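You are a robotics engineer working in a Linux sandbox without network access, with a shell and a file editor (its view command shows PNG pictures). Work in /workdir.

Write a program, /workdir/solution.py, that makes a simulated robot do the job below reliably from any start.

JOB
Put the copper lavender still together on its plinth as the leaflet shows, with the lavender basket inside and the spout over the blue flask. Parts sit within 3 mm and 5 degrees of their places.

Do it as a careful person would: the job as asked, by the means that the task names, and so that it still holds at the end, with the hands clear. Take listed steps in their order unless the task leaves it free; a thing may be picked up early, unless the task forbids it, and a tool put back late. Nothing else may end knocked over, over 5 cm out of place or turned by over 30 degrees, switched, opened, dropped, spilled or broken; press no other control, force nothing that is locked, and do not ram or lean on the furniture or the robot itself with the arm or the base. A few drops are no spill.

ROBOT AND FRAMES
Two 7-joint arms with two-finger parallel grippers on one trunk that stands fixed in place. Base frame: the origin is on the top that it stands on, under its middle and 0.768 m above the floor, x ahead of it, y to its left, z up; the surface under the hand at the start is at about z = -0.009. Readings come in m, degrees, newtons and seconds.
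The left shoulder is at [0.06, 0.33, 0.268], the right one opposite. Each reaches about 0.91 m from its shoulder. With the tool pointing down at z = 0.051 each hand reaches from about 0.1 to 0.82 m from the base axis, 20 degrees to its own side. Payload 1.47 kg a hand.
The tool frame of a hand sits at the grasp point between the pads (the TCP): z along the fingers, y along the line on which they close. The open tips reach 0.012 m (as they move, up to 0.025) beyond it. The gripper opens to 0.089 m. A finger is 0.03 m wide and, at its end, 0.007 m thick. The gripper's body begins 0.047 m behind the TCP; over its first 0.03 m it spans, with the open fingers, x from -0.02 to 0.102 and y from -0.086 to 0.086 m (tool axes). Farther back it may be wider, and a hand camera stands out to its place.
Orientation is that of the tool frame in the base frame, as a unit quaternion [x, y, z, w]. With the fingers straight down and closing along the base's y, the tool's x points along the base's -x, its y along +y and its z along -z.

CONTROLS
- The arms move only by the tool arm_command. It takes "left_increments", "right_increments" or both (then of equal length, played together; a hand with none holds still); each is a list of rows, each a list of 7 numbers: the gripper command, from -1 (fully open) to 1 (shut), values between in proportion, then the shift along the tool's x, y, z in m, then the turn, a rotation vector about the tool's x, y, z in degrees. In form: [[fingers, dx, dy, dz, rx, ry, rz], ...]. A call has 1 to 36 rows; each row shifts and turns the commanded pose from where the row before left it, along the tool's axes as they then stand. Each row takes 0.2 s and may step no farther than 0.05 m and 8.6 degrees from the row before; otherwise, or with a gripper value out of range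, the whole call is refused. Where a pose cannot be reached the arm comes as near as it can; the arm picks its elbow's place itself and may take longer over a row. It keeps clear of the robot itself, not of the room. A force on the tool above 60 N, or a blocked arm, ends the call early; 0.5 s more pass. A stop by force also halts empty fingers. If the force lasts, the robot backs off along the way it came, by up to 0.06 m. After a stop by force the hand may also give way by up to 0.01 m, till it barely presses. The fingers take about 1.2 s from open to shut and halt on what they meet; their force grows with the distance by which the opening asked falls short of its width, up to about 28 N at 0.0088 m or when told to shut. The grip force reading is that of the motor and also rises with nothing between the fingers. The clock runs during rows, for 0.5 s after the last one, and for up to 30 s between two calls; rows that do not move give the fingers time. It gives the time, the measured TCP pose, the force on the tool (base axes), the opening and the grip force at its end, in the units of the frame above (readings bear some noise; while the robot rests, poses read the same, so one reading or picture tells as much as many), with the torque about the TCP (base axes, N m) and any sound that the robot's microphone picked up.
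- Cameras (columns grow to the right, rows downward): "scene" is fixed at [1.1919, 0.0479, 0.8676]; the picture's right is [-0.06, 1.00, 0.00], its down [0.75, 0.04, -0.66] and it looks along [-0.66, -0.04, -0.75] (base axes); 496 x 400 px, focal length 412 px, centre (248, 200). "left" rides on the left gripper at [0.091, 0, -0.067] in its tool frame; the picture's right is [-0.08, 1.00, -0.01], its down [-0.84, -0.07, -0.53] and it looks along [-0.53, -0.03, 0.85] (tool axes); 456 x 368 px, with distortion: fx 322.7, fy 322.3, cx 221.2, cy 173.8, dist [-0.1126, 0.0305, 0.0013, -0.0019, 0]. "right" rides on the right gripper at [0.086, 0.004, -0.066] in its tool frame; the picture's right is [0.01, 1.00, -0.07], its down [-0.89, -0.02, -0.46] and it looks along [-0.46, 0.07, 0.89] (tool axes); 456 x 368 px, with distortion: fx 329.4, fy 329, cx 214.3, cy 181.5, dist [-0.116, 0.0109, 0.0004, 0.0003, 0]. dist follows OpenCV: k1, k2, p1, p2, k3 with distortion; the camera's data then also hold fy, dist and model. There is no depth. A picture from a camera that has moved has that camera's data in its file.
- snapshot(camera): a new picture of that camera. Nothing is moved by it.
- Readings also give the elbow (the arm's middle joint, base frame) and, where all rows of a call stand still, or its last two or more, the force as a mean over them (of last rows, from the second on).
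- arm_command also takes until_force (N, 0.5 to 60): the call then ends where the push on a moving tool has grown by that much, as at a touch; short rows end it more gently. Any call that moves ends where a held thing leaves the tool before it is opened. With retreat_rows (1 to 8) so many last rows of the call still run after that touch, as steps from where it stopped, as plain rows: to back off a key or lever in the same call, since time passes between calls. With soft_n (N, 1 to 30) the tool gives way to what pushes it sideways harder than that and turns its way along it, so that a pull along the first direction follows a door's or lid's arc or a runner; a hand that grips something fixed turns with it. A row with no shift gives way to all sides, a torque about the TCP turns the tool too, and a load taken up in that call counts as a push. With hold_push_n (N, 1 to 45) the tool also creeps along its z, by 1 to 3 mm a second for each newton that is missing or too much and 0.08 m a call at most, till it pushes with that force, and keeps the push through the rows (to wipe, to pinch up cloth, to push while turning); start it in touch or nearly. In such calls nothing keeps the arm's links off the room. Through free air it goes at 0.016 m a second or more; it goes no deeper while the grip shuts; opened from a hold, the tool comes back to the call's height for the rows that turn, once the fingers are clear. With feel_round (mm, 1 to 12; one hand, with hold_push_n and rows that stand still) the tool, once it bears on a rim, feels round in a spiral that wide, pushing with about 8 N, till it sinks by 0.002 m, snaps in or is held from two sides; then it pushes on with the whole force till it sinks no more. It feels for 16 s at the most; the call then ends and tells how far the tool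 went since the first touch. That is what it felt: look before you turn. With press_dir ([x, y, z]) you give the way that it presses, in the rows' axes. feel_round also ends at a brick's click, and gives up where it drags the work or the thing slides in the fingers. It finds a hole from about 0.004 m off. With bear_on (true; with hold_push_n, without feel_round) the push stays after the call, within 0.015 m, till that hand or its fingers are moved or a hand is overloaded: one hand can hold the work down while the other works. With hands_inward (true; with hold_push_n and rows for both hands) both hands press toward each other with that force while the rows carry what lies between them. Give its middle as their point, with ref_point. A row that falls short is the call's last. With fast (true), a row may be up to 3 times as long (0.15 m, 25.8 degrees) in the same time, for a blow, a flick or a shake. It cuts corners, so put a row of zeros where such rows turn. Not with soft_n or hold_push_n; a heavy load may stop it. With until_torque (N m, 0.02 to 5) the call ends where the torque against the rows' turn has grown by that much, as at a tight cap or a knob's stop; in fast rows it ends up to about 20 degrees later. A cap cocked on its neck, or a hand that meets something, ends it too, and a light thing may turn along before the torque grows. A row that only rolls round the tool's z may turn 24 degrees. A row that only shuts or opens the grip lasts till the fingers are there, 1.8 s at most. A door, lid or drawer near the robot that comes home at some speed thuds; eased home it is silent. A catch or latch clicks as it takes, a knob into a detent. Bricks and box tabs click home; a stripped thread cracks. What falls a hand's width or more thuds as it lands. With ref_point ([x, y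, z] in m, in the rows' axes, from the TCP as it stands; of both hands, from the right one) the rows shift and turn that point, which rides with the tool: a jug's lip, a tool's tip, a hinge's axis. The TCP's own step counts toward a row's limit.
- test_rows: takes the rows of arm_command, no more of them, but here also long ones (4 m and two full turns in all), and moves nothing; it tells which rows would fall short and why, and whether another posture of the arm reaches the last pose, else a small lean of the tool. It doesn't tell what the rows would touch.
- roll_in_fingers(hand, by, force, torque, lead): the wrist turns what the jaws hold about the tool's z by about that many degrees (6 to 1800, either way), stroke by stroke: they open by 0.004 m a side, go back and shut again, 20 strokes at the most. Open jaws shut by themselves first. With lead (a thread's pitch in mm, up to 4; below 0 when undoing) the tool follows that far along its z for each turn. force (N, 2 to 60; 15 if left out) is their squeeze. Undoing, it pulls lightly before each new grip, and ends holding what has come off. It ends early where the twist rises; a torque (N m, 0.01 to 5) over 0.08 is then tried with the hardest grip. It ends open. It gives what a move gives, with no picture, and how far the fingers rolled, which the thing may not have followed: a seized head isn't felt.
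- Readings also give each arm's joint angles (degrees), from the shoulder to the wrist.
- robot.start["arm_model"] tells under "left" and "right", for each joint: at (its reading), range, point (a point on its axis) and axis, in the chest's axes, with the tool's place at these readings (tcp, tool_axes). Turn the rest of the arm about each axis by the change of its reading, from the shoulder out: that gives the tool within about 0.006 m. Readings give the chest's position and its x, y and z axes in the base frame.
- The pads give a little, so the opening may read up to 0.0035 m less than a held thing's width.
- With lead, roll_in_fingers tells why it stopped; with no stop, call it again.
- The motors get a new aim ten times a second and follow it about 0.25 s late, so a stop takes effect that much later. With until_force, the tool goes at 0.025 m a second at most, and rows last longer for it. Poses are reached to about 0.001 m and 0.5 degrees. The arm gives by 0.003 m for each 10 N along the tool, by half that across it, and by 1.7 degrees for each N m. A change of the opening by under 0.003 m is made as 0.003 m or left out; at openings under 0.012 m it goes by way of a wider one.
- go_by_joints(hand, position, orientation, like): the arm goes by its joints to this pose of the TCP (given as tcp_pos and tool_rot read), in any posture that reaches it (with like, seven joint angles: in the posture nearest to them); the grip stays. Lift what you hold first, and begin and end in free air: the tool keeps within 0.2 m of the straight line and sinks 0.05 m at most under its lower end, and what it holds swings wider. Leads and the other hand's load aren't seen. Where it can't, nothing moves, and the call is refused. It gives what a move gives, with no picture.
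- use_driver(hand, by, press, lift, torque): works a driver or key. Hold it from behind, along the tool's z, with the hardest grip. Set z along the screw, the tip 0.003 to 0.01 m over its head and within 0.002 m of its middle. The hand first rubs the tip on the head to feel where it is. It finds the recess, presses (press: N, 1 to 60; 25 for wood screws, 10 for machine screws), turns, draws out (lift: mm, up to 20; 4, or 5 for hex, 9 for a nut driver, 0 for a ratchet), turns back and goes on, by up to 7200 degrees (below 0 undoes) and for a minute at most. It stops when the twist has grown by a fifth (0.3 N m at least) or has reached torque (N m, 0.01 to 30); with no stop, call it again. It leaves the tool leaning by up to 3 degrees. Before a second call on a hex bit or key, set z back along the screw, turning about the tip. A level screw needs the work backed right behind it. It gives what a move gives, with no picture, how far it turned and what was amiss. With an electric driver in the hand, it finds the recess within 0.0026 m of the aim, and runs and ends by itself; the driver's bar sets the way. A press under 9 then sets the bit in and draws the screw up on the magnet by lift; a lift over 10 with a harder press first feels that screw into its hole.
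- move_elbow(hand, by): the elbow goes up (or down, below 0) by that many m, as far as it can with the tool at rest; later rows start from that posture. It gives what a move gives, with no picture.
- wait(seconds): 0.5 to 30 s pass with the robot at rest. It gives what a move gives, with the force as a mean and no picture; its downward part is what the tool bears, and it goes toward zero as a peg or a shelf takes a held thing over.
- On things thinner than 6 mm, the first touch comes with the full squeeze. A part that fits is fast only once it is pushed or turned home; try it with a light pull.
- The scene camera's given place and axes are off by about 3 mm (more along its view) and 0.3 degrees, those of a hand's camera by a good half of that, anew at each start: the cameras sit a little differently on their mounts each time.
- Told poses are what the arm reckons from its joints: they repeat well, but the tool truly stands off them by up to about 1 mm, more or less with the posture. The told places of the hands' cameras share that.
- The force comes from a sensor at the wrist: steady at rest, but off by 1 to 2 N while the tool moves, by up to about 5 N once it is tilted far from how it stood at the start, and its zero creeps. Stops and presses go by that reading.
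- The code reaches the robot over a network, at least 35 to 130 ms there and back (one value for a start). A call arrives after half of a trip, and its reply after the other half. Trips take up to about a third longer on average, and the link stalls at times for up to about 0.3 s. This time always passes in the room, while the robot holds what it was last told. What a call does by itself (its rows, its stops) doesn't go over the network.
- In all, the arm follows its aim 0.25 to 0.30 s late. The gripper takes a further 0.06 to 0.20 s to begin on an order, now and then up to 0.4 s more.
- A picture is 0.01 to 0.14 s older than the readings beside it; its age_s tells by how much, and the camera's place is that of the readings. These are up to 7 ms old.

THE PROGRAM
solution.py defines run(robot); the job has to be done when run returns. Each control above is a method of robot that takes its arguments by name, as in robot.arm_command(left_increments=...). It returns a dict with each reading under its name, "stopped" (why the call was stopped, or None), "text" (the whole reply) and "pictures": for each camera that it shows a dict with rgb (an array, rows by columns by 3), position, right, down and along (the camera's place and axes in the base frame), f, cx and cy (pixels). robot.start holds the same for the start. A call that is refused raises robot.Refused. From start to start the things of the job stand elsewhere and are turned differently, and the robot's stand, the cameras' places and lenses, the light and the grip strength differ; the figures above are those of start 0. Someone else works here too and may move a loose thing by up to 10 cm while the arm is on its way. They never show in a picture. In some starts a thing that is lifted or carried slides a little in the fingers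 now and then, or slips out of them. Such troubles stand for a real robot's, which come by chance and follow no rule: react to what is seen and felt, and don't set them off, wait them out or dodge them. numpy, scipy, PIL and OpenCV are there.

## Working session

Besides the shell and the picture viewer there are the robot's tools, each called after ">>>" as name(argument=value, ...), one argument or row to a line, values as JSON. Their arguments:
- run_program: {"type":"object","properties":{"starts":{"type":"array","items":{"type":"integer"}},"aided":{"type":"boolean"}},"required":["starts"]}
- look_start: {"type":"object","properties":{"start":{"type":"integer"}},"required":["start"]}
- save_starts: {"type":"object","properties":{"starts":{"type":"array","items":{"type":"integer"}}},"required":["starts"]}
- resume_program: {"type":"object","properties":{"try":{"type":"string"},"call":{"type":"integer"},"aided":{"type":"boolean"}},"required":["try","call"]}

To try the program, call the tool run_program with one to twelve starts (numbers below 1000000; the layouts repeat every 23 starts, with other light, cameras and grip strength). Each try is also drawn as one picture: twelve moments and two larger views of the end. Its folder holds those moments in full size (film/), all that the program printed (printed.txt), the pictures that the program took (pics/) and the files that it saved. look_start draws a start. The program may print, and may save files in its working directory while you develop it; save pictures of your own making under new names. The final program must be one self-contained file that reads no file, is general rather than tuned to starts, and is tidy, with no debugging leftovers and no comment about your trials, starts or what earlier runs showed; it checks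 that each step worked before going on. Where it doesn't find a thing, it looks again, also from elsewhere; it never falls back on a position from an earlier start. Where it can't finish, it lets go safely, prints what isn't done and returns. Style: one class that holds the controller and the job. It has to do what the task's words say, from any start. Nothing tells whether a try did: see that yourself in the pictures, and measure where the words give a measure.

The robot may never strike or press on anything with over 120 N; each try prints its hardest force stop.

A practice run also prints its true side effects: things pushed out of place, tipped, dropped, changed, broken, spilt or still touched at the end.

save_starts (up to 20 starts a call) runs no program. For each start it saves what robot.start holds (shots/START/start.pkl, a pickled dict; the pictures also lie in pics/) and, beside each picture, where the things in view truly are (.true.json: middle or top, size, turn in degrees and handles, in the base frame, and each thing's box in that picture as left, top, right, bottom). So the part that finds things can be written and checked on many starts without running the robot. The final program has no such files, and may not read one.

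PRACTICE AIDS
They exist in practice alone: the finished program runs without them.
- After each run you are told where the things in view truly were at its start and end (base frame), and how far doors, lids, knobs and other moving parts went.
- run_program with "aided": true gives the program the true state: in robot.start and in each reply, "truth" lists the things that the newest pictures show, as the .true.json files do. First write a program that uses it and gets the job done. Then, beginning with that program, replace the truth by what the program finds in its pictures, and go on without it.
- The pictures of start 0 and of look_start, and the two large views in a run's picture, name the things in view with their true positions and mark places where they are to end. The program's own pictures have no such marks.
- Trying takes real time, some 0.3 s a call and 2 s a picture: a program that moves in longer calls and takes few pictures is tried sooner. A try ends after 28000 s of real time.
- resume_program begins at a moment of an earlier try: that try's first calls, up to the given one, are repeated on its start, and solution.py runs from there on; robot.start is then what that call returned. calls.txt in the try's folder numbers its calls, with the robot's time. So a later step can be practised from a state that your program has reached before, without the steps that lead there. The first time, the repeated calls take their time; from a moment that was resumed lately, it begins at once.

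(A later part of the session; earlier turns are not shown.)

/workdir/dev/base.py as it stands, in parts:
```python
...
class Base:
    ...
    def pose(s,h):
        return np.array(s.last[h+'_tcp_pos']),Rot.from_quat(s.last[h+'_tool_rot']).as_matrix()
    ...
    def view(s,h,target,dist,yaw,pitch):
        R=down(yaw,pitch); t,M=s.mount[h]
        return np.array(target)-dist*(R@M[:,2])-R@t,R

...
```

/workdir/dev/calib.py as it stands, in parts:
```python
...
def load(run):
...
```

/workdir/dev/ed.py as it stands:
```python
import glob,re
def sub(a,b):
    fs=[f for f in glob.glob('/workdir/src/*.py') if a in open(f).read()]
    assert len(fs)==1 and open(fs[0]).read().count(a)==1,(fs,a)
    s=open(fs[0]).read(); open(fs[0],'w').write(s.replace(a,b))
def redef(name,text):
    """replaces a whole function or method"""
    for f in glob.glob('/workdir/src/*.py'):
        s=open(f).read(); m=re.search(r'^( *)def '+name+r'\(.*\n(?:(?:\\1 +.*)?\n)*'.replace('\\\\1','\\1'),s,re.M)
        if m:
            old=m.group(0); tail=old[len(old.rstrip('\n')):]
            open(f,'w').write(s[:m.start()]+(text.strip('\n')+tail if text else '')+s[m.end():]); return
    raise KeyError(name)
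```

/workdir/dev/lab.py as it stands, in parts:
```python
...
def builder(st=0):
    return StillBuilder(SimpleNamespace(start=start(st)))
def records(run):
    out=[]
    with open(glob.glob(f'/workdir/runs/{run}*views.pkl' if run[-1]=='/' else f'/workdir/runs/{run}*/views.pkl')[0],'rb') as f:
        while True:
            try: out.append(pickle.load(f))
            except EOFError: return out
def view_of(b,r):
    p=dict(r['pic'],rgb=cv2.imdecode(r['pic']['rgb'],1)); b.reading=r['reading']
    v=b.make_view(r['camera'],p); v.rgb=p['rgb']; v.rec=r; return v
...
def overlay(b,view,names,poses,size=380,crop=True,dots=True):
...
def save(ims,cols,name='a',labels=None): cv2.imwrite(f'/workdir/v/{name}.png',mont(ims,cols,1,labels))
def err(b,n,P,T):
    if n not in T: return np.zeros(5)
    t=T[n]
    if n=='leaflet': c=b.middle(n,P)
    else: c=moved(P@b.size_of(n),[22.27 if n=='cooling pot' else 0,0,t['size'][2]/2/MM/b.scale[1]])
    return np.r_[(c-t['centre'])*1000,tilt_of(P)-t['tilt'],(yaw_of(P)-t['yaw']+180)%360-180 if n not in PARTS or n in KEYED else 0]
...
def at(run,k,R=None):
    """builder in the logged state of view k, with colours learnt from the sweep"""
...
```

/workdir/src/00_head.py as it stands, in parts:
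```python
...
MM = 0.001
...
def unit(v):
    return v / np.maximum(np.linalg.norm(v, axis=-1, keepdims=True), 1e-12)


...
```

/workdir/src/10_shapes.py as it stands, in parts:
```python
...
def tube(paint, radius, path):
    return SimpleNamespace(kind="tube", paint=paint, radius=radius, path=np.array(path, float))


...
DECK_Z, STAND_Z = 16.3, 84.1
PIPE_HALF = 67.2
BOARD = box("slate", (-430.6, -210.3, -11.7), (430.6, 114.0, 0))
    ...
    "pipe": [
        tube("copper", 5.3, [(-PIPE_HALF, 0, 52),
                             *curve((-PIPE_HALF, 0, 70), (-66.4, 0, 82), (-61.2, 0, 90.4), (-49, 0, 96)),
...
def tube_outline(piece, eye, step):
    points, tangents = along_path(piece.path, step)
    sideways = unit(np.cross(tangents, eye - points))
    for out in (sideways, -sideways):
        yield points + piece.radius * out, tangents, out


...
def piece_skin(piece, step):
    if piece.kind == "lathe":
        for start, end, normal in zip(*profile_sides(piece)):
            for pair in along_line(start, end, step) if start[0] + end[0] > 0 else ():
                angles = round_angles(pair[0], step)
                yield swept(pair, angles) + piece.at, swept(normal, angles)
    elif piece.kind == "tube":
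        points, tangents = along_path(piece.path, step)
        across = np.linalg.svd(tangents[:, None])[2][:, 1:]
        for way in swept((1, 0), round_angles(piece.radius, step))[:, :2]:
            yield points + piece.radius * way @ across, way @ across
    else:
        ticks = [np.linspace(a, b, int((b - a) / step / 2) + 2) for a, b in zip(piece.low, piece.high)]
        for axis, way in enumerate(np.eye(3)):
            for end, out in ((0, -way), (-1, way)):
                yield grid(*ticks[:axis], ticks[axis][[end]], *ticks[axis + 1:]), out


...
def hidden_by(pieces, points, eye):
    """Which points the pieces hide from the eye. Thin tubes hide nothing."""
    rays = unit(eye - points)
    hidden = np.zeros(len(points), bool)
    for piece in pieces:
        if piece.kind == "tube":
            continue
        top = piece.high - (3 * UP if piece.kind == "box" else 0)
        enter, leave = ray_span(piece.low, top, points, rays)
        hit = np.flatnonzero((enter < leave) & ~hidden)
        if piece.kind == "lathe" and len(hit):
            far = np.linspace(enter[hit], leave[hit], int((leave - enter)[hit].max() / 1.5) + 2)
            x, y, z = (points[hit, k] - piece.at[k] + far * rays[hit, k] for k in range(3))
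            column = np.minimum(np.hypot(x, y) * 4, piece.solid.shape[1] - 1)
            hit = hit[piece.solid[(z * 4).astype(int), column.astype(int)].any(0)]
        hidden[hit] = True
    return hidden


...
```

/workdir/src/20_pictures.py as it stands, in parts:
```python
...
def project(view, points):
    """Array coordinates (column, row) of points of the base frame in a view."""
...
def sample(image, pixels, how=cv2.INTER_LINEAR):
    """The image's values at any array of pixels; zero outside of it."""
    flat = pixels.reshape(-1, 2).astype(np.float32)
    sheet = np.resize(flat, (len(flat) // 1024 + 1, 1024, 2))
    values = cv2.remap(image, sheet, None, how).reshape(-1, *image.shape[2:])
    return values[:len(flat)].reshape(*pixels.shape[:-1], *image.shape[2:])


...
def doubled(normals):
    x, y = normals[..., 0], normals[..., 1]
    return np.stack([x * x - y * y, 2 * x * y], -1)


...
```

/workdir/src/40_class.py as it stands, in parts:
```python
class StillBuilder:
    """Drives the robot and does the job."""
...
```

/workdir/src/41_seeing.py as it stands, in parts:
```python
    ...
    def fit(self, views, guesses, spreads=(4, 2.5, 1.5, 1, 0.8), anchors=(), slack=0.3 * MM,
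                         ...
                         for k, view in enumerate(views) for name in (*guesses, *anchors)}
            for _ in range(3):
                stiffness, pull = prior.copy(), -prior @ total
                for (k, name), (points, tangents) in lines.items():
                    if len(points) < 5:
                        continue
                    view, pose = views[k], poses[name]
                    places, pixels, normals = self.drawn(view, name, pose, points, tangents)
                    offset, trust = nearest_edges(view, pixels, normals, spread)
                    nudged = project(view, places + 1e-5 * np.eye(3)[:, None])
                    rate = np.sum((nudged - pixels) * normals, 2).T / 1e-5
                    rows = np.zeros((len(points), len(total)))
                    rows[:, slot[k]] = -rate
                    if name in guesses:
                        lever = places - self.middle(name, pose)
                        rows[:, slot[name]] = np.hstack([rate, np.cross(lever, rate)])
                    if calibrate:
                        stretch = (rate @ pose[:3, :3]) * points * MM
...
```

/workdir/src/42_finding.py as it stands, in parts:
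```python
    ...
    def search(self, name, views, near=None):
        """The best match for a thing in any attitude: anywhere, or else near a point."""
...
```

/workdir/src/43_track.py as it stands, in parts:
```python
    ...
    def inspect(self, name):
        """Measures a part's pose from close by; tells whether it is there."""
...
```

View /workdir/v/a.png

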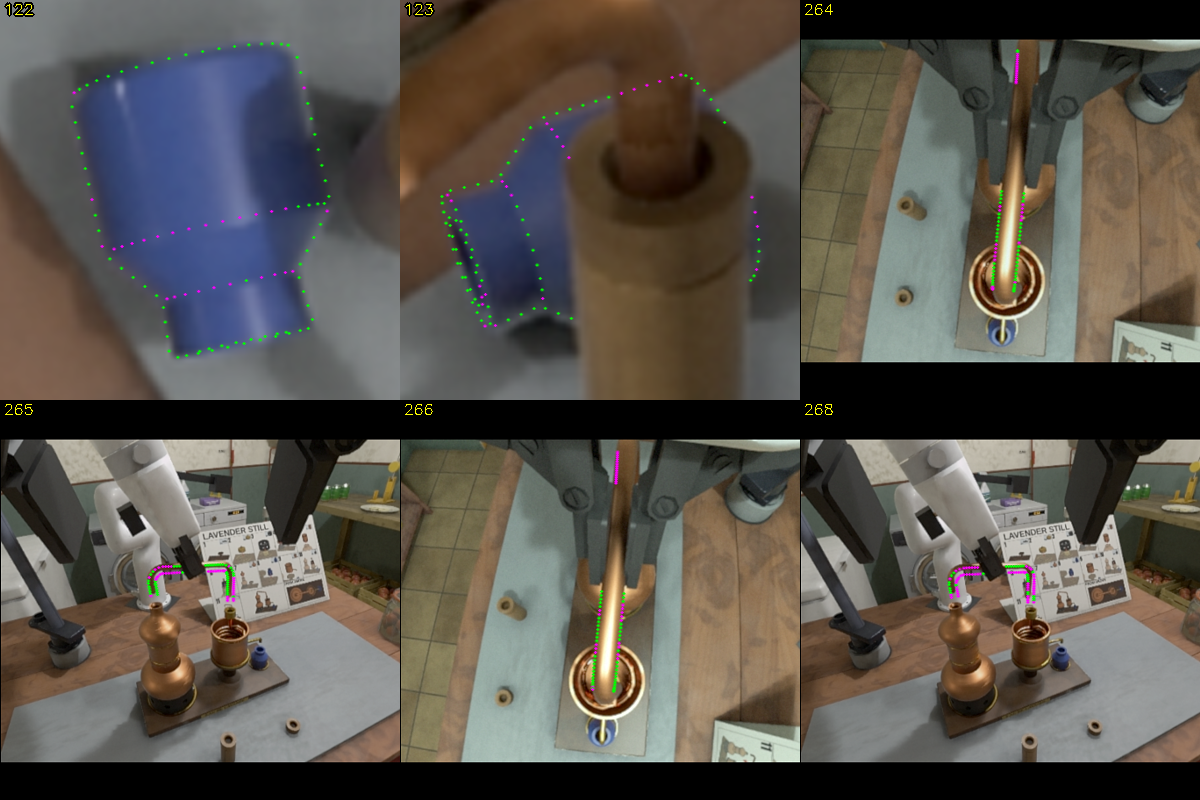

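```bash
cd /workdir/dev && grep -h "inspect:pipe" ../runs/01[345]*/log.txt | sed 's/  */ /g; s/cpu[0-9.]*//' | cut -c1-150 | head -60; cat > t1.py <<'EOF'
from lab import *
R=records('015_start19/')
ims=[];labs=[]
b,_=at('015_start19',176,R)
for k in (173,174,175):
    v=view_of(b,R[k]); n='pipe'
    print(k,R[k]['camera'],R[k]['tag'],R[k]['truth'].get('pipe'))
    ims.append(overlay(b,v,[n],b.poses,400)); labs.append(str(k))
R=records('015_start20/')
for k in range(150,len(R)):
    if R[k]['tag']=='inspect:pipe': print(k,end=' ')
k=len(R)-1
b,_=at('015_start20',k,R)
for k in (k-2,k-1,k):
    v=view_of(b,R[k]); n='pipe'
    ims.append(overlay(b,v,[n],b.poses,400)); labs.append(str(k))
save(ims,3,labels=labs)
EOF
python3 t1.py
```

```text
[748s v98 ] inspect:pipe err [-0.6 0.6 0.5] tilt 0.5/0 dyaw -0.2 at [556 -65 16] tilt 0.5 q 0.49/1
[804s v107 ] inspect:pipe err [-0.4 -0.1 0.2] tilt 0.8/0 dyaw 0.0 off [-1. -2.7 -0. ] tilt 0.8 yaw 1.2 misfit 0.76 q 0.50/1
[726s v100 ] inspect:pipe err [-1.1 0.4 0.1] tilt 1.9/0 dyaw 0.0 at [665 -97 6] tilt 1.9 q 0.58/1
[817s v112 ] inspect:pipe err [-0.3 0.2 0.5] tilt 0.1/0 dyaw -0.0 off [ 0.1 -0.6 0. ] tilt 0.1 yaw 0.5 misfit 0.16 q 0.51/1
[672s v95 ] inspect:pipe err [ 0.5 -0.5 0.3] tilt 0.8/0 dyaw 0.5 at [544 -4 8] tilt 0.8 q 0.55/1
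[733s v104 ] inspect:pipe err [-0.8 -0.2 -0.1] tilt 0.9/0 dyaw 0.2 off [-0.9 -1.1 0.4] tilt 0.9 yaw -0.1 misfit 0.70 q 0.48/1
[832s v102 ] inspect:pipe err [-1. -0.5 0.3] tilt 0.4/0 dyaw 0.5 at [492 78 8] tilt 0.4 q 0.59/1
[901s v111 ] inspect:pipe err [ 0.3 -0.9 -0.7] tilt 0.7/0 dyaw 0.8 off [-1.3 0.1 -0. ] tilt 0.7 yaw -0.6 misfit 0.44 q 0.45/1
[749s v106 ] inspect:pipe err [-0.3 1. 1.2] tilt 0.9/0 dyaw 0.0 at [563 -47 11] tilt 0.9 q 0.56/1
[806s v115 ] inspect:pipe err [-0.1 -0.4 0.2] tilt 0.4/0 dyaw 0.6 off [-0.5 -2.2 -0.1] tilt 0.4 yaw 0.4 misfit 0.62 q 0.51/1
[781s v107 ] inspect:pipe err [-1. -0.2 0.1] tilt 0.7/0 dyaw 0.1 at [565 -35 13] tilt 0.7 q 0.61/1
[848s v116 ] inspect:pipe err [-0.2 -0.4 0.9] tilt 0.5/0 dyaw 0.1 off [-0.6 -1.6 0.6] tilt 0.4 yaw 0.9 misfit 0.70 q 0.52/1
[711s v99 ] inspect:pipe err [-0.3 -0.1 -0.4] tilt 1.0/0 dyaw 0.5 at [566 -23 9] tilt 1.0 q 0.58/1
[776s v108 ] inspect:pipe err [ 0.3 -0.3 0.5] tilt 0.2/0 dyaw 0.4 off [ 0.4 -2.5 -0.4] tilt 0.2 yaw 0.2 misfit 0.81 q 0.50/1
[776s v106 ] inspect:pipe err [ 0. -0.4 1.7] tilt 0.5/0 dyaw 0.1 at [582 -82 13] tilt 0.5 q 0.57/1
[838s v115 ] inspect:pipe err [ 0.2 -0.9 0.5] tilt 0.5/0 dyaw 0.6 off [ 0.2 -0.7 -0.4] tilt 0.4 yaw 0.3 misfit 0.15 q 0.50/1
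[877s v118 ] inspect:pipe err [-0.2 -0.9 0.9] tilt 1.0/0 dyaw -0.4 at [515 46 10] tilt 1.0 q 0.54/1
[934s v127 ] inspect:pipe err [-0.5 -0.1 -0.3] tilt 0.6/0 dyaw -0.2 off [-0.9 1.6 0.1] tilt 0.5 yaw 1.0 misfit 0.66 q 0.46/1
[714s v102 ] inspect:pipe err [-0.2 1.4 0.5] tilt 0.8/0 dyaw -0.3 at [568 0 16] tilt 0.8 q 0.59/1
[776s v111 ] inspect:pipe err [-0.2 0.9 -0.5] tilt 0.2/0 dyaw 0.5 off [ 0.9 0. -0.7] tilt 0.2 yaw -0.3 misfit 0.35 q 0.50/1
[726s v101 ] inspect:pipe err [-1.8 0.7 -0.2] tilt 2.2/0 dyaw -0.0 at [ 594 -122 13] tilt 2.2 q 0.52/1
[794s v110 ] inspect:pipe err [-1.6 0.8 0.3] tilt 1.7/0 dyaw -0.3 off [-0.3 2.7 0.1] tilt 1.7 yaw 0.3 misfit 0.42 q 0.49/1
[672s v97 ] inspect:pipe err [ 0.3 -1.4 0.4] tilt 0.1/0 dyaw 0.0 at [550 -38 11] tilt 0.1 q 0.52/1
[732s v106 ] inspect:pipe err [-0.5 -0.8 -0.4] tilt 0.9/0 dyaw -0.1 off [ 0. -2.3 -0.2] tilt 0.8 yaw -0.2 misfit 0.53 q 0.47/1
[722s v100 ] inspect:pipe err [ 0.1 -1. 1.1] tilt 1.3/0 dyaw -0.8 at [ 649 -124 11] tilt 1.3 q 0.57/1
[791s v109 ] inspect:pipe err [ 0. -0.6 0.9] tilt 0.2/0 dyaw -0.3 off [ 0.1 1.5 -0.4] tilt 0.2 yaw 0.1 misfit 0.51 q 0.47/1
[866s v112 ] inspect:pipe LOST q 0.25/22
[960s v124 ] inspect:pipe err [ 0.5 1.4 -1.8] tilt 89.4/91 dyaw 0.6 at [664 157 11] tilt 89.4 q 0.65/1
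[981s v127 ] inspect:pipe err [ 0.5 2.3 -0.8] tilt 96.3/91 dyaw 0.3 at [664 158 18] tilt 96.3 q 0.66/1
[1003s v130 ] inspect:pipe err [ 0.2 0.3 -2.5] tilt 89.7/91 dyaw -0.2 at [663 156 11] tilt 89.7 q 0.52/1
[1023s v133 ] inspect:pipe err [ 1. 2. -2.3] tilt 93.2/91 dyaw 1.2 at [665 157 14] tilt 93.2 q 0.67/1
[1046s v136 ] inspect:pipe err [ 0.6 1.6 -2.2] tilt 90.2/91 dyaw 0.7 at [664 157 11] tilt 90.2 q 0.63/1
[1067s v139 ] inspect:pipe err [ 0.2 1.9 -0.2] tilt 92.2/91 dyaw 0.3 at [663 157 15] tilt 92.2 q 0.66/1
[1089s v142 ] inspect:pipe err [ 0.6 1.4 -0.2] tilt 91.9/91 dyaw 0.3 at [663 157 15] tilt 91.9 q 0.66/1
[1110s v145 ] inspect:pipe err [ 0.7 1.4 -0.1] tilt 92.8/91 dyaw 0.3 at [664 157 16] tilt 92.8 q 0.64/1
[1133s v148 ] inspect:pipe err [ 0.5 1.4 -0.2] tilt 92.1/91 dyaw 0.2 at [663 157 15] tilt 92.1 q 0.70/1
[1155s v151 ] inspect:pipe err [ 0.9 1.7 -0.4] tilt 93.0/91 dyaw 0.6 at [664 157 16] tilt 93.0 q 0.64/1
[1176s v154 ] inspect:pipe err [ 0.9 2.2 -2.2] tilt 91.6/91 dyaw 0.5 at [664 157 13] tilt 91.6 q 0.66/1
[1196s v157 ] inspect:pipe err [ 0.4 1.7 -0.1] tilt 89.9/91 dyaw 0.3 at [663 157 13] tilt 89.9 q 0.72/1
[1862s v236 ] inspect:pipe err [-0.9 0.3 0.2] tilt 0.6/0 dyaw 0.5 at [544 -24 14] tilt 0.6 q 0.53/1
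[1930s v247 ] inspect:pipe err [-0.8 0.9 0.3] tilt 0.6/0 dyaw -0.6 at [543 -24 14] tilt 0.6 q 0.63/1
[1998s v258 ] inspect:pipe err [ 2.1 -0.9 -0.4] tilt 74.9/70 dyaw -2.3 at [546 0 9] tilt 74.9 q 0.42/1
[2161s v278 ] inspect:pipe LOST q 0.48/22
[2260s v290 ] inspect:pipe err [-0.8 -0.3 0.4] tilt 73.5/73 dyaw 1.0 at [308 158 8] tilt 73.5 q 0.55/22
[2392s v302 ] inspect:pipe err [-0.2 0.1 -0. ] tilt 0.1/0 dyaw -0.4 off [ 0.3 -1. 0.1] tilt 0.1 yaw 1.1 misfit 0.32 q 0.49/1
[791s v125 ] inspect:pipe err [-0.2 -0.1 0.3] tilt 0.2/0 dyaw 0.1 at [ 620 -184 12] tilt 0.2 q 0.55/1
[853s v136 ] inspect:pipe err [ 0.5 -0.2 0.7] tilt 3.1/3 dyaw -0.1 at [ 619 -184 13] tilt 3.1 q 0.53/1
[917s v145 ] inspect:pipe err [ 0.2 -0. 0.4] tilt 0.8/0 dyaw -0.6 off [-0.6 1.5 -0.5] tilt 0.8 yaw 0.3 misfit 0.34 q 0.44/1
[1167s v164 ] inspect:pipe err [-0.7 -0. 0.8] tilt 0.6/0 dyaw -0.1 at [555 -19 12] tilt 0.6 q 0.50/1
[1231s v175 ] inspect:pipe err [-2.5 2.7 1.5] tilt 5.6/0 dyaw -1.4 at [549 -13 13] tilt 5.6 q 0.44/1
[1304s v187 ] inspect:pipe err [-0.3 -0.7 0.3] tilt 1.7/0 dyaw 0.6 off [-1.1 -4.4 -0.8] tilt 1.7 yaw 1.7 misfit 1.05 q 0.46/1
[1324s v191 ] inspect:pipe err [-0.8 -0.4 0.1] tilt 0.4/0 dyaw 0.1 off [-1.3 -2.7 -1.1] tilt 0.4 yaw 1.3 misfit 0.92 q 0.42/2
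[1377s v199 ] inspect:pipe err [ 0.3 -0.9 0.3] tilt 1.3/0 dyaw 0.4 off [-1.5 -2.4 -0.9] tilt 1.3 yaw 0.6 misfit 0.66 q 0.45/1
[1150s v155 ] inspect:pipe err [-1.8 0.8 0.2] tilt 2.9/0 dyaw -1.2 at [654 -66 10] tilt 2.9 q 0.51/1
[1212s v166 ] inspect:pipe err [ 1.7 -1.7 -6.1] tilt 88.9/91 dyaw -0.0 at [580 -61 3] tilt 88.9 q 0.44/1
[1258s v169 ] inspect:pipe err [-0.5 -1. -4.5] tilt 95.3/91 dyaw 1.9 at [577 -61 11] tilt 95.3 q 0.39/22
[1301s v172 ] inspect:pipe LOST q 0.45/22
[1332s v177 ] inspect:pipe err [ 1.2 -2.3 -5.1] tilt 90.3/91 dyaw 0.2 at [579 -61 6] tilt 90.3 q 0.36/22
[1379s v180 ] inspect:pipe err [ 0. -2.8 -11.6] tilt 84.5/91 dyaw 0.5 at [578 -62 -5] tilt 84.5 q 0.48/1
[1423s v183 ] inspect:pipe err [ -3.8 1.3 -13. ] tilt 83.9/91 dyaw 0.4 at [574 -58 -7] tilt 83.9 q 0.62/1
173 right inspect:pipe {'name': 'swan neck pipe', 'centre': [0.556, -0.02, 0.063], 'size': [0.145, 0.01, 0.104], 'yaw': 48.0, 'tilt': 0, 'foot_top_z': [0.011, 0.115]}
174 right inspect:pipe {'name': 'swan neck pipe', 'centre': [0.556, -0.02, 0.063], 'size': [0.145, 0.01, 0.104], 'yaw': 48.0, 'tilt': 0, 'foot_top_z': [0.011, 0.115]}
175 right inspect:pipe {'name': 'swan neck pipe', 'centre': [0.556, -0.02, 0.063], 'size': [0.145, 0.01, 0.104], 'yaw': 48.0, 'tilt': 0, 'foot_top_z': [0.011, 0.115]}
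153 154 155 164 165 166 167 168 169 170 171 172 175 176 177 178 179 180 181 182 183 184 185 186 187 188 189 190 191 192 193 194 195 196 197 198 
```

View /workdir/v/a.png

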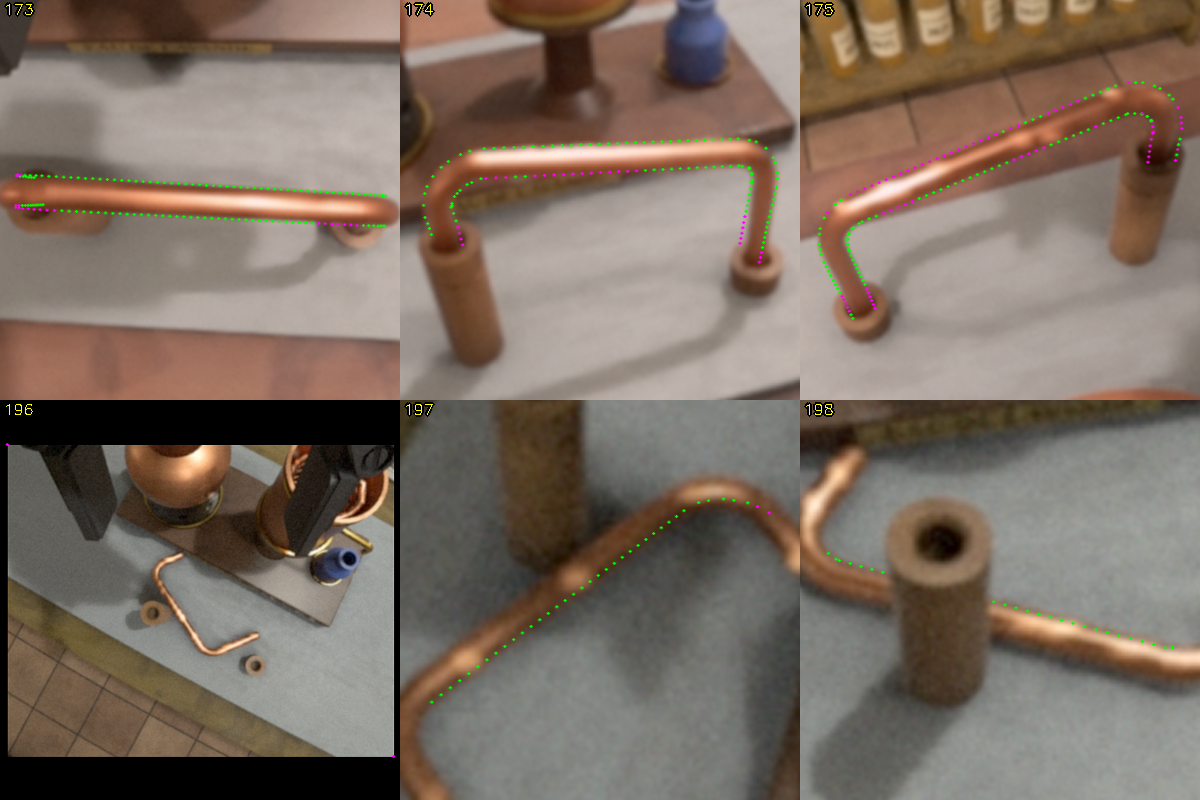

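```bash
cd /workdir/dev && cat ../src/20_pictures.py | sed -n 1,109p; grep -n "_MATCH\|^[A-Z_, ]* = " ../src/30_arm.py | head -40; cat hooks.py | head -70
```

```text
# ---------------------------------------------------------------- pictures

CLEAR_EDGE = 0.02
FAINT_MATCH, POOR_MATCH, FAIR_MATCH = 0.24, 0.3, 0.42

# Mean and spread of each paint's log colours, taken against those of the slate board.
PAINTS = {
    "slate": ((0, 0, -0.15), (0.08, 0.05, 0.35)),
    "paper": ((0.11, 0.02, 0.35), (0.08, 0.05, 0.3)),
    "iron": ((0.09, 0.02, -1.5), (0.1, 0.07, 0.4)),
    "wood": ((0.5, 0.06, -0.7), (0.2, 0.12, 0.5)),
    "copper": ((0.98, 0.08, -0.55), (0.33, 0.15, 0.6)),
    "inner copper": ((1.6, 0.7, -0.7), (0.4, 0.35, 0.5)),
    "brass": ((1.0, -0.45, -0.4), (0.42, 0.2, 0.65)),
    "blue": ((-0.64, 0.28, -0.66), (0.25, 0.1, 0.45)),
    "lavender": ((-0.19, 0.46, -0.45), (0.11, 0.14, 0.4)),
}


def project(view, points):
    """Array coordinates (column, row) of points of the base frame in a view."""
    local = moved(inverse(view.pose), points)
    depth = np.maximum(local[..., 2], 1e-3)
    x, y = local[..., 0] / depth, local[..., 1] / depth
    k1, k2, p1, p2, k3 = view.dist
    r = np.minimum(x * x + y * y, 2.0)
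    gain = 1 + r * (k1 + r * (k2 + r * k3))
    bent = np.stack([x * gain + 2 * p1 * x * y + p2 * (r + 2 * x * x),
                     y * gain + 2 * p2 * x * y + p1 * (r + 2 * y * y)], -1)
    return np.where(r[..., None] < 2.0, bent * view.focal + view.centre, -1e3)


def in_frame(view, pixels, margin=3):
    return np.all((pixels > margin) & (pixels < view.size - 1 - margin), -1)


def sample(image, pixels, how=cv2.INTER_LINEAR):
    """The image's values at any array of pixels; zero outside of it."""
    flat = pixels.reshape(-1, 2).astype(np.float32)
    sheet = np.resize(flat, (len(flat) // 1024 + 1, 1024, 2))
    values = cv2.remap(image, sheet, None, how).reshape(-1, *image.shape[2:])
    return values[:len(flat)].reshape(*pixels.shape[:-1], *image.shape[2:])


def log_colours(rgb):
    """Warmth, purpleness and brightness on a log scale, where a colour cast only adds."""
    smooth = cv2.GaussianBlur(np.asarray(rgb, np.float32), (0, 0), 0.7)
    red, green, blue = np.log(smooth + 10).transpose(2, 0, 1)
    return np.dstack([red - blue, red + blue - 2 * green, (red + green + blue) / 3])


def paint_shares(colours):
    """For each paint, a picture of how likely each pixel is to show it.

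    A colour that fills much of the picture is taken for the table's or the room's.
    """
    odds = {paint: (1 + np.sum(((colours - mean) / spread) ** 2, 2) / 12) ** -7.5 / np.prod(spread)
            for paint, (mean, spread) in PAINTS.items()}
    odds["copper"] += odds.pop("inner copper")
    cell = np.array([0.05, 0.035, 0.12])
    bins = tuple(np.int32((colours - colours.min((0, 1))) / cell).transpose(2, 0, 1))
    counts = np.zeros(np.max(bins, (1, 2)) + 1)
    np.add.at(counts, bins, 1)
    common = gaussian_filter(counts, 1)[bins] * (2 * np.pi) ** 1.5 / (counts.sum() * cell.prod())
    total = sum(odds.values()) + common + 0.05
    odds["copper"] += 0.4 * odds["wood"]
    return {paint: np.float32(odd / total) for paint, odd in odds.items()}


def edge_field(rgb):
    """The squared colour gradient, with its angle doubled so that its sign drops out."""
    smooth = cv2.GaussianBlur(np.asarray(rgb, np.float32), (0, 0), 0.7)
    grey = smooth.mean(2)
    level = cv2.GaussianBlur(grey, (0, 0), 6)[..., None] + 25
    toned = smooth - 0.65 * grey[..., None]
    dx, dy = (cv2.Scharr(toned, -1, *order) / 32 / level for order in ((1, 0), (0, 1)))
    return np.dstack([(dx * dx - dy * dy).sum(2), (2 * dx * dy).sum(2)]) / CLEAR_EDGE ** 2


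def doubled(normals):
    x, y = normals[..., 0], normals[..., 1]
    return np.stack([x * x - y * y, 2 * x * y], -1)


def nearest_edges(view, pixels, normals, spread):
    """For outline pixels: the offset along the normal to the likely edge, and the trust in it."""
    step = max(0.5, spread / 5)
    half = int((2.5 * spread + 1) / step)
    offsets = np.arange(-half, half + 1) * step
    line = pixels[:, None] + offsets[:, None] * normals[:, None]
    side = normals[:, None, ::-1] * [1, -1]
    field = sum(sample(view.edges, line + k * side, cv2.INTER_CUBIC) for k in (-1, 0, 1)) / 3
    strength = np.sqrt(np.maximum((field * doubled(normals)[:, None]).sum(2), 0))
    before, here, after = strength[:, :-2], strength[:, 1:-1], strength[:, 2:]
    peak = (here > before) & (here >= after)
    bend = np.where(peak, 2 * here - before - after, 1)
    where = offsets[1:-1] + step * peak * (after - before) / (2 * bend)
    weight = peak * here ** 2 / (1 + here ** 2) * np.exp(-0.25 * (where / spread) ** 2)
    offset = (weight ** 2 * where).sum(1) / ((weight ** 2).sum(1) + 1e-9)
    return offset, weight.max(1)


def on_edges(view, pixels, normals, spread):
    """From 0 to 1, how well each outline pixel lies on an edge that runs its way."""
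    field = sample(view.edges, pixels)
    aligned = np.sum(field * doubled(normals), 1) / (np.linalg.norm(field, axis=1) + 0.3)
    return nearest_edges(view, pixels, normals, spread)[1] * np.maximum(aligned, 0) ** 4


3:FULL_OPENING = 0.089
4:RELEASE = 0.010
5:HOVER = 0.015
6:APPROACH = 0.07
7:ARMS_APART = 0.022
8:NEIGHBOURHOOD = 0.2
9:ABOVE_ALL = 0.37
10:TWISTED = 100
11:MEETING = (0.45, 0, 0.38)
12:FINGERS_DOWN = frame(axes=np.diag([-1.0, 1.0, -1.0]))
13:JOINT_LOW = np.array([-150, -85, -120, 34, -150, -75, -163])
14:JOINT_HIGH = np.array([150, 100, 120, 166, 150, 150, 163])
15:MAST = [(0, 0, 0.05, 0.07)] + [(-0.16 * up, 0, 0.1 + up, 0.025) for up in np.arange(0, 0.8, 0.03)]


# ---- development hooks
import pickle as _pk, time as _tm, traceback as _tb
np.set_printoptions(precision=1,suppress=True,linewidth=170)
_NAMES={'spirit burner':'burner','iron fire ring':'fire ring','copper boiler':'boiler','copper column':'column','lavender basket':'basket','onion dome':'dome','blue essence flask':'flask','cooling pot':'cooling pot','cooling coil':'coil','swan neck pipe':'pipe','still plinth':'station','leaflet':'leaflet'}
def _log(*a):
    with open('log.txt','a') as f: print(*a,file=f)
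_T={}; _TAG=['']
def _tpose(n):
    t=_T[n]; P=frame(t['centre'])@turn('z',t['yaw'])
    if n=='leaflet': return P@frame([0,-t['size'][1]/2,-t['size'][2]/2])@turn('x',-LEAFLET_LEAN)
    return P@frame([-(t['size'][0]-t['size'][1])/2 if n=='cooling pot' else 0,0,-t['size'][2]/2])
def _upd(r):
    for t in r.get('truth') or []:
        if t['name'] in _NAMES: _T[_NAMES[t['name']]]=t
def _err(self,n,P):
    if n not in _T: return ''
    t=_T[n]; c=moved(P@self.size_of(n),[22.27 if n=='cooling pot' else 0,0,HEIGHT[n]/2])
    return f"err {(c-t['centre'])*1000} tilt {tilt_of(P):.1f}/{t['tilt']}"+(f" dyaw {(yaw_of(P)-t['yaw']+180)%360-180:.1f}" if n=='station' or n in KEYED else '')
def _snapshot(self,camera):
    r=self.robot.snapshot(camera=camera); _upd(r); p=r['pictures'][camera]
    rec=dict(tag=_TAG[-1],camera=camera,pic=dict(p,rgb=cv2.imencode('.png',p['rgb'],[cv2.IMWRITE_PNG_COMPRESSION,1])[1]),truth=dict(_T),reading={k:v for k,v in self.reading.items() if k not in('pictures','truth','text')},
      poses=dict(self.poses),scale=self.scale.copy(),fix={k:v.copy() for k,v in self.mount_fix.items()},held=self.held and dict(vars(self.held)),placed=list(self.placed),
      more={k:_pk.loads(_pk.dumps(getattr(self,k))) for k in('casts','last_seen','set_down','moves','shunned','shaken')})
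    with open('views.pkl','ab') as f: _pk.dump(rec,f)
    self._n=getattr(self,'_n',-1)+1
    return self.make_view(camera,p)
StillBuilder.snapshot=_snapshot
def _wrap(name,after=None):
    if not hasattr(StillBuilder,name): return
    f=getattr(StillBuilder,name)
    def g(self,*a,**k):
        _TAG.append(name+':'+(a[0] if a and isinstance(a[0],str) else self.held.name if self.held else '')); t0=_tm.process_time()
        try: r=f(self,*a,**k)
        finally: tag=_TAG.pop()
        s=after and after(self,r,*a)
        if s is not None: _log(f"[{self.reading['time']:.0f}s v{getattr(self,'_n',0)} cpu{_tm.process_time()-t0:.1f}] {tag} {s}")
        return r
    setattr(StillBuilder,name,g)
def _off(self,n):
    if n not in self.poses: return ' LOST'
    d=inverse(self.place_of(n))@self.poses[n]
    return _err(self,n,self.poses[n])+(f" off {d[:3,3]*1000} tilt {tilt_of(d):.1f} yaw {yaw_of(d):.1f} misfit {self.misfit(n):.2f}" if np.linalg.norm(d[:3,3])<0.03 else f" at {np.int32(self.poses[n][:3,3]*1000)} tilt {tilt_of(self.poses[n]):.1f}")
_Q=[]
_wrap('match',lambda s,r,*a:_Q.append(r.quality))
def _q():
    s=f" q {max(_Q,default=0):.2f}/{len(_Q)}"; _Q.clear(); return s
_wrap('inspect',lambda s,r,n,*a:_off(s,n)+_q())
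_wrap('seek',lambda s,r,n,*a:_off(s,n)+_q())
_wrap('check_still',lambda s,r:f"{s.placed} {np.round(np.array(_Q)*100)}"+_q())
_wrap('see_held',lambda s,r,*a:_err(s,s.held.name,s.tool(s.held.hand)@s.held.grip)+f" grip {s.held.grip[:3,3]*1000} {Rotation.from_matrix(FINGERS_DOWN[:3,:3]@s.held.grip[:3,:3]).as_euler('zyx',degrees=True)} w {s.opening(s.held.hand)*1000:.1f}"+f" q {np.round(np.array(_Q)*100)}"+_q()[:0])
_wrap('survey',lambda s,r:_err(s,'station',s.poses['station'])+f" scale {s.scale*100} missing {[n for n in SEARCH_ORDER if n not in s.poses]}"+_q()[:0])
_wrap('choose_grasp',lambda s,r,n,g,*a:f"goals {len(g)} cost {r.cost:.1f}"+(f" {r.hand} lean {180-tilt_of(r.grasp.tool):.0f} w {r.grasp.width*1000:.1f} grip {inverse(r.grasp.tool)[:3,3]*1000}" if r.cost<1e9 else ''))
_wrap('lower',lambda s,r,*a:f"{r*1000:.1f}" if r>0.0015 else None)
def _elb(s,h):
    a=s.arms[h]; return np.linalg.norm(forward(a,solve(a,[s.tool(h)])[0])[1][0,3]-s.reading[h+'_elbow'])
_wrap('lift_elbow',lambda s,r,h:f"still {_elb(s,h):.2f} {s.joints(h)}" if _elb(s,h)>0.08 else None)
_wrap('swing_over',lambda s,r,h,t:f"{s.tool(h)[:3,3]*1000}" if s.poses else None)
_wrap('send',lambda s,r,h,*a:f"{s.reading['stopped']} "+' '.join(l[-90:] for l in s.reading['text'].split('\n') if 'out of reach' in l)+f" {s.joints(h)}" if r and not(_TAG[-1].startswith('lower') and s.reading['stopped']) else None)
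_wrap('route',lambda s,r,h,t:None if len(r) else f"NONE {s.tool(h)[:3,3]*1000} {t[:3,3]*1000}")
_wrap('notice_moves',lambda s,r,v:f"{v.camera} lost {list(set(PARTS)-set(s.poses))} shaken {s.shaken}" if r or (s.shaken and 'check_still:' not in _TAG) else None)
for _n in('put','pick','sweep','side_view','recover'): _wrap(_n)
_wrap('work',lambda s,r:f"placed {len(s.placed)}")
_mi=Mishap.__init__
def _mishap(self,*a): _mi(self,*a); _log('   MISHAP',_TAG,*a)
Mishap.__init__=_mishap
class _Robot:
    def __init__(s,r): s._r=r; s._n=0
    def __getattr__(s,k):
```

```bash
cd /workdir/dev && cat > replay.py <<'EOF'
"""replay.py NAME [filter]: replays logged inspects of a part"""
from lab import *
import re,os
def groups(name,runs='01[2-9]'):
    for d in sorted(glob.glob(f'/workdir/runs/{runs}*/log.txt')):
        run=d.split('/')[-2]; c=f'/tmp/grp_{run}_{name}.pkl'
        if not os.path.exists(c):
            ends=[int(m[1]) for l in open(d) if (m:=re.search(r' v(\d+) cpu\S+ inspect:'+name,l))]
            R=records(run+'/'); G=[]; last=-1
            for e in ends:
                k=e
                while k-1>last and R[k-1]['tag']=='inspect:'+name: k-=1
                G.append((e,R[k:e+1])); last=e
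            casts=None
            if G and 'more' not in R[0]: casts=at(run,G[0][0],R)[0].casts
            pickle.dump((G,casts),open(c,'wb'))
        G,casts=pickle.load(open(c,'rb'))
        for e,g in G:
            b=builder(0); r=g[0]
            b.poses,b.scale,b.mount_fix,b.placed=dict(r['poses']),r['scale'],r['fix'],r['placed']
            vars(b).update(r.get('more',{'casts':casts}))
            yield run,e,b,[view_of(b,x) for x in g],g[-1]['truth']
if __name__=='__main__':
    name=sys.argv[1]; E=[]; Q=[]
    m0=StillBuilder.match
    def m(s,*a,**k):
        r=m0(s,*a,**k); Q.append(r.quality); return r
    StillBuilder.match=m
    for run,e,b,V,T in groups(name):
        if len(sys.argv)>2 and not re.search(sys.argv[2],run): continue
        b.close_views=lambda n:V; b.notice_moves=lambda v:0; Q.clear()
        ok=b.inspect(name)
        if not ok: print(run,e,'LOST',round(max(Q),2),len(Q)); continue
        x=err(b,name,b.poses[name],T); E.append([*x,max(Q)])
        if np.abs(x[:3]).max()>1.9 or np.abs(x[3:]).max()>1.9 or max(Q)<.42: print(run,e,x,'tilt',T[name]['tilt'],round(max(Q),2),len(Q))
    E=np.array(E); print(len(E),'median abs',np.median(np.abs(E),0),'rms',np.sqrt(np.mean(E.clip(-9,9)**2,0)),'minq',np.sort(E[:,-1])[:5])
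EOF
export OMP_NUM_THREADS=1; (python3 replay.py flask > /tmp/f0.txt 2>&1 &); python3 replay.py pipe; sleep 5; cat /tmp/f0.txt
```

```text
012_start0 117 [-0.44 -0.28 -0.62  0.44 -0.26] tilt 0 0.42 1
012_start8 112 [-0.53 -0.76  0.01  0.54  0.3 ] tilt 0 0.37 1
012_start8 216 [-0.64  1.18  0.8   2.16 -0.93] tilt 0 0.5 1
012_start8 225 [-0.05 -0.92 -0.    0.57  0.24] tilt 0 0.4 1
014_start27 106 [ 0.02 -0.36  2.42  0.52  0.12] tilt 0 0.57 1
014_start57 101 [-1.78  0.73  0.55  2.16 -0.02] tilt 0 0.52 1
014_start9 112 LOST 0.25 22
014_start9 124 [ 0.39  2.34 -0.39 -1.    0.67] tilt 91 0.65 1
014_start9 127 [ 0.2   2.55 -0.16 -1.    0.46] tilt 91 0.66 1
014_start9 130 [ 0.26  2.22 -0.39 -1.    0.29] tilt 91 0.52 1
014_start9 136 [ 0.25  2.45  0.07 -1.    0.39] tilt 91 0.63 1
014_start9 139 [ 0.15  2.57 -0.05 -1.    0.31] tilt 91 0.66 1
014_start9 142 [ 0.36  2.47 -0.05 -1.    0.38] tilt 91 0.66 1
014_start9 145 [ 0.36  2.59 -0.   -1.    0.47] tilt 91 0.64 1
014_start9 148 [ 0.45  2.28 -0.35 -1.    0.53] tilt 91 0.7 1
014_start9 151 [ 0.38  2.54 -0.12 -1.    0.63] tilt 91 0.64 1
014_start9 154 [ 0.29  2.59 -0.38 -1.    0.43] tilt 91 0.66 1
014_start9 157 [ 0.29  2.55  0.1  -1.    0.29] tilt 91 0.72 1
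015_start10 258 [ 1.42 -0.58 -0.18  4.94 -2.33] tilt 70 0.42 1
015_start10 278 LOST 0.48 22
015_start19 175 [-2.45  2.71  1.91  5.62 -1.39] tilt 0 0.44 1
015_start19 191 [-0.76 -0.41  0.49  0.45  0.09] tilt 0 0.42 1
015_start20 155 [-1.77  0.81  0.78  2.9  -1.15] tilt 0 0.51 1
015_start20 166 [ 2.18 -2.15 -6.06 -2.08 -0.04] tilt 91 0.44 1
015_start20 169 [-0.02 -1.39 -4.56  4.33  1.93] tilt 91 0.39 22
015_start20 172 LOST 0.45 22
015_start20 177 [ 1.65 -2.75 -5.12 -0.66  0.17] tilt 91 0.36 22
015_start20 180 [  0.47  -3.23 -11.58  -6.47   0.55] tilt 91 0.48 1
015_start20 183 [ -3.37   0.91 -12.97  -7.15   0.41] tilt 91 0.62 1
015_start20 186 [ -3.87   1.35 -13.33  -4.67   0.81] tilt 91 0.43 22
015_start20 189 [ -4.57   0.36 -12.96  -6.52  -0.44] tilt 91 0.66 1
015_start20 192 [ -4.57   0.36 -12.96  -6.53  -0.24] tilt 91 0.49 1
015_start20 195 [ -5.39  -1.39 -15.13 -10.77  -0.06] tilt 91 0.65 1
015_start20 198 [ -5.39  -1.39 -15.13 -10.75   0.01] tilt 91 0.53 1
76 median abs [0.45 0.75 0.79 0.85 0.35 0.52] rms [1.48 1.32 3.05 2.58 0.59 0.54] minq [0.36 0.37 0.39 0.4  0.42]
012_start14 65 [0.   0.05 1.98 0.   0.  ] tilt 0 0.6 1
012_start14 71 [-0.02 -0.22  2.09  1.74  0.  ] tilt 0 0.58 1
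013_start3 71 [0.07 0.41 1.91 0.74 0.  ] tilt 0 0.72 1
014_start60 71 [0.56 0.73 1.95 0.35 0.  ] tilt 0 0.68 1
015_start10 123 LOST 0.37 17
015_start10 127 LOST 0.37 17
015_start10 150 LOST 0.36 17
015_start10 154 LOST 0.35 17
015_start10 177 LOST 0.35 17
015_start10 181 [0.29 0.85 1.75 2.17 0.  ] tilt 92 0.39 17
015_start20 130 [0.25 0.47 2.15 1.65 0.  ] tilt 0 0.61 1
70 median abs [0.32 0.54 1.01 0.31 0.   0.67] rms [0.49 0.67 1.11 0.92 0.   0.64] minq [0.39 0.44 0.47 0.47 0.52]
```

```bash
cd /workdir/dev && cp -r ../src /tmp/src_015 && cat > e1.py <<'EOF'
from ed import *
sub('''    """Which points the pieces hide from the eye. Thin tubes hide nothing."""''','''    """Which points the pieces hide from the eye. Thin tubes and the flat board hide nothing."""''')
sub('''        if piece.kind == "tube":
            continue
''','''        if piece.kind == "tube" or piece is BOARD:
            continue
''')
sub('''    for out in (sideways, -sideways):
        yield points + piece.radius * out, tangents, out
''','''    for side in (1, -1):
        yield points + side * piece.radius * sideways, side * tangents, side * sideways
''')
sub('''def nearest_edges(view, pixels, normals, spread):
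    """For outline pixels: the offset along the normal to the likely edge, and the trust in it."""
    step = max(0.5, spread / 5)
    half = int((2.5 * spread + 1) / step)
    offsets = np.arange(-half, half + 1) * step
    line = pixels[:, None] + offsets[:, None] * normals[:, None]
    side = normals[:, None, ::-1] * [1, -1]
    field = sum(sample(view.edges, line + k * side, cv2.INTER_CUBIC) for k in (-1, 0, 1)) / 3
    strength = np.sqrt(np.maximum((field * doubled(normals)[:, None]).sum(2), 0))
''','''def edge_strength(view, pixels, normals, offsets):
    """How clear an edge there is across each pixel's normal, at each offset along it."""
    line = pixels[:, None] + offsets[:, None] * normals[:, None]
    side = normals[:, None, ::-1] * [1, -1]
    field = sum(sample(view.edges, line + k * side, cv2.INTER_CUBIC) for k in (-1, 0, 1)) / 3
    return np.sqrt(np.maximum((field * doubled(normals)[:, None]).sum(2), 0))


def nearest_edges(view, pixels, normals, spread, twins=None):
    """For outline pixels: the offset along the normal to the likely edge, and the trust in it.

    twins are the pixels on a tube's other side; they tell its edges from its highlights.
    """
    step = max(0.5, spread / 5)
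    half = int((2.5 * spread + 1) / step)
    offsets = np.arange(-half, half + 1) * step
    strength = edge_strength(view, pixels, normals, offsets)
    if twins is not None:
        strength = np.minimum(strength, edge_strength(view, twins, normals, offsets))
''')
sub('''                    offset, trust = nearest_edges(view, pixels, normals, spread)
''','''                    twins = None
                    if name == "pipe" and spread > 1:
                        across = unit(np.cross(view.pose[:3, 3] - places, tangents @ pose[:3, :3].T))
                        twins = project(view, places + 2 * PIPE_RADIUS * MM * self.scale[0] * across)
                    offset, trust = nearest_edges(view, pixels, normals, spread, twins)
''')
sub('PIPE_HALF = 67.2','PIPE_HALF, PIPE_RADIUS = 67.2, 5.3')
sub('tube("copper", 5.3, [','tube("copper", PIPE_RADIUS, [')
EOF
python3 e1.py; export OMP_NUM_THREADS=1; python3 replay.py pipe | grep -v 014_start9
```

```text
012_start0 117 [-0.46 -0.27 -0.62  0.52 -0.26] tilt 0 0.42 1
012_start8 112 [-0.54 -0.78  0.05  0.52  0.25] tilt 0 0.37 1
012_start8 216 [-0.7   1.2   0.86  2.26 -0.95] tilt 0 0.5 1
012_start8 225 [-0.04 -0.93  0.05  0.58  0.21] tilt 0 0.4 1
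014_start27 106 [ 0.02 -0.37  2.42  0.51  0.12] tilt 0 0.57 1
015_start10 258 [ 1.31 -0.77 -0.07  4.43 -2.66] tilt 70 0.49 22
015_start10 278 [-0.86 -0.4  -2.01 -0.54  0.5 ] tilt 73 0.58 22
015_start19 175 [-2.41  2.63  1.91  5.48 -1.42] tilt 0 0.44 1
015_start19 191 [-0.78 -0.41  0.47  0.35  0.06] tilt 0 0.42 1
015_start20 155 [-1.81  0.82  0.79  2.97 -1.16] tilt 0 0.51 1
015_start20 166 [ 1.2  -0.74 -5.18 -5.56 -1.36] tilt 91 0.38 22
015_start20 169 LOST 0.37 22
015_start20 172 [ 0.7  -0.47  0.12 -1.   -0.62] tilt 91 0.4 22
015_start20 177 [ 1.5  -0.51 -6.33 -8.11 -1.28] tilt 91 0.38 22
015_start20 180 [ 1.26 -1.   -6.67 -8.61 -1.37] tilt 91 0.41 22
015_start20 183 [ 0.6  -2.55 -0.05 -1.   -1.13] tilt 91 0.48 1
015_start20 189 [ 0.29 -2.28  0.11 -1.   -0.79] tilt 91 0.44 22
015_start20 192 [ 0.44 -2.22  0.24 -1.   -1.19] tilt 91 0.44 22
015_start20 195 [ 0.28 -2.24  0.28 -1.   -0.48] tilt 91 0.41 22
015_start20 198 [  0.43  -2.39  -6.28 -11.74  -0.9 ] tilt 91 0.4 22
77 median abs [0.44 0.74 0.67 0.76 0.39 0.51] rms [0.72 1.35 1.65 2.18 0.63 0.53] minq [0.37 0.38 0.38 0.4  0.4 ]
```

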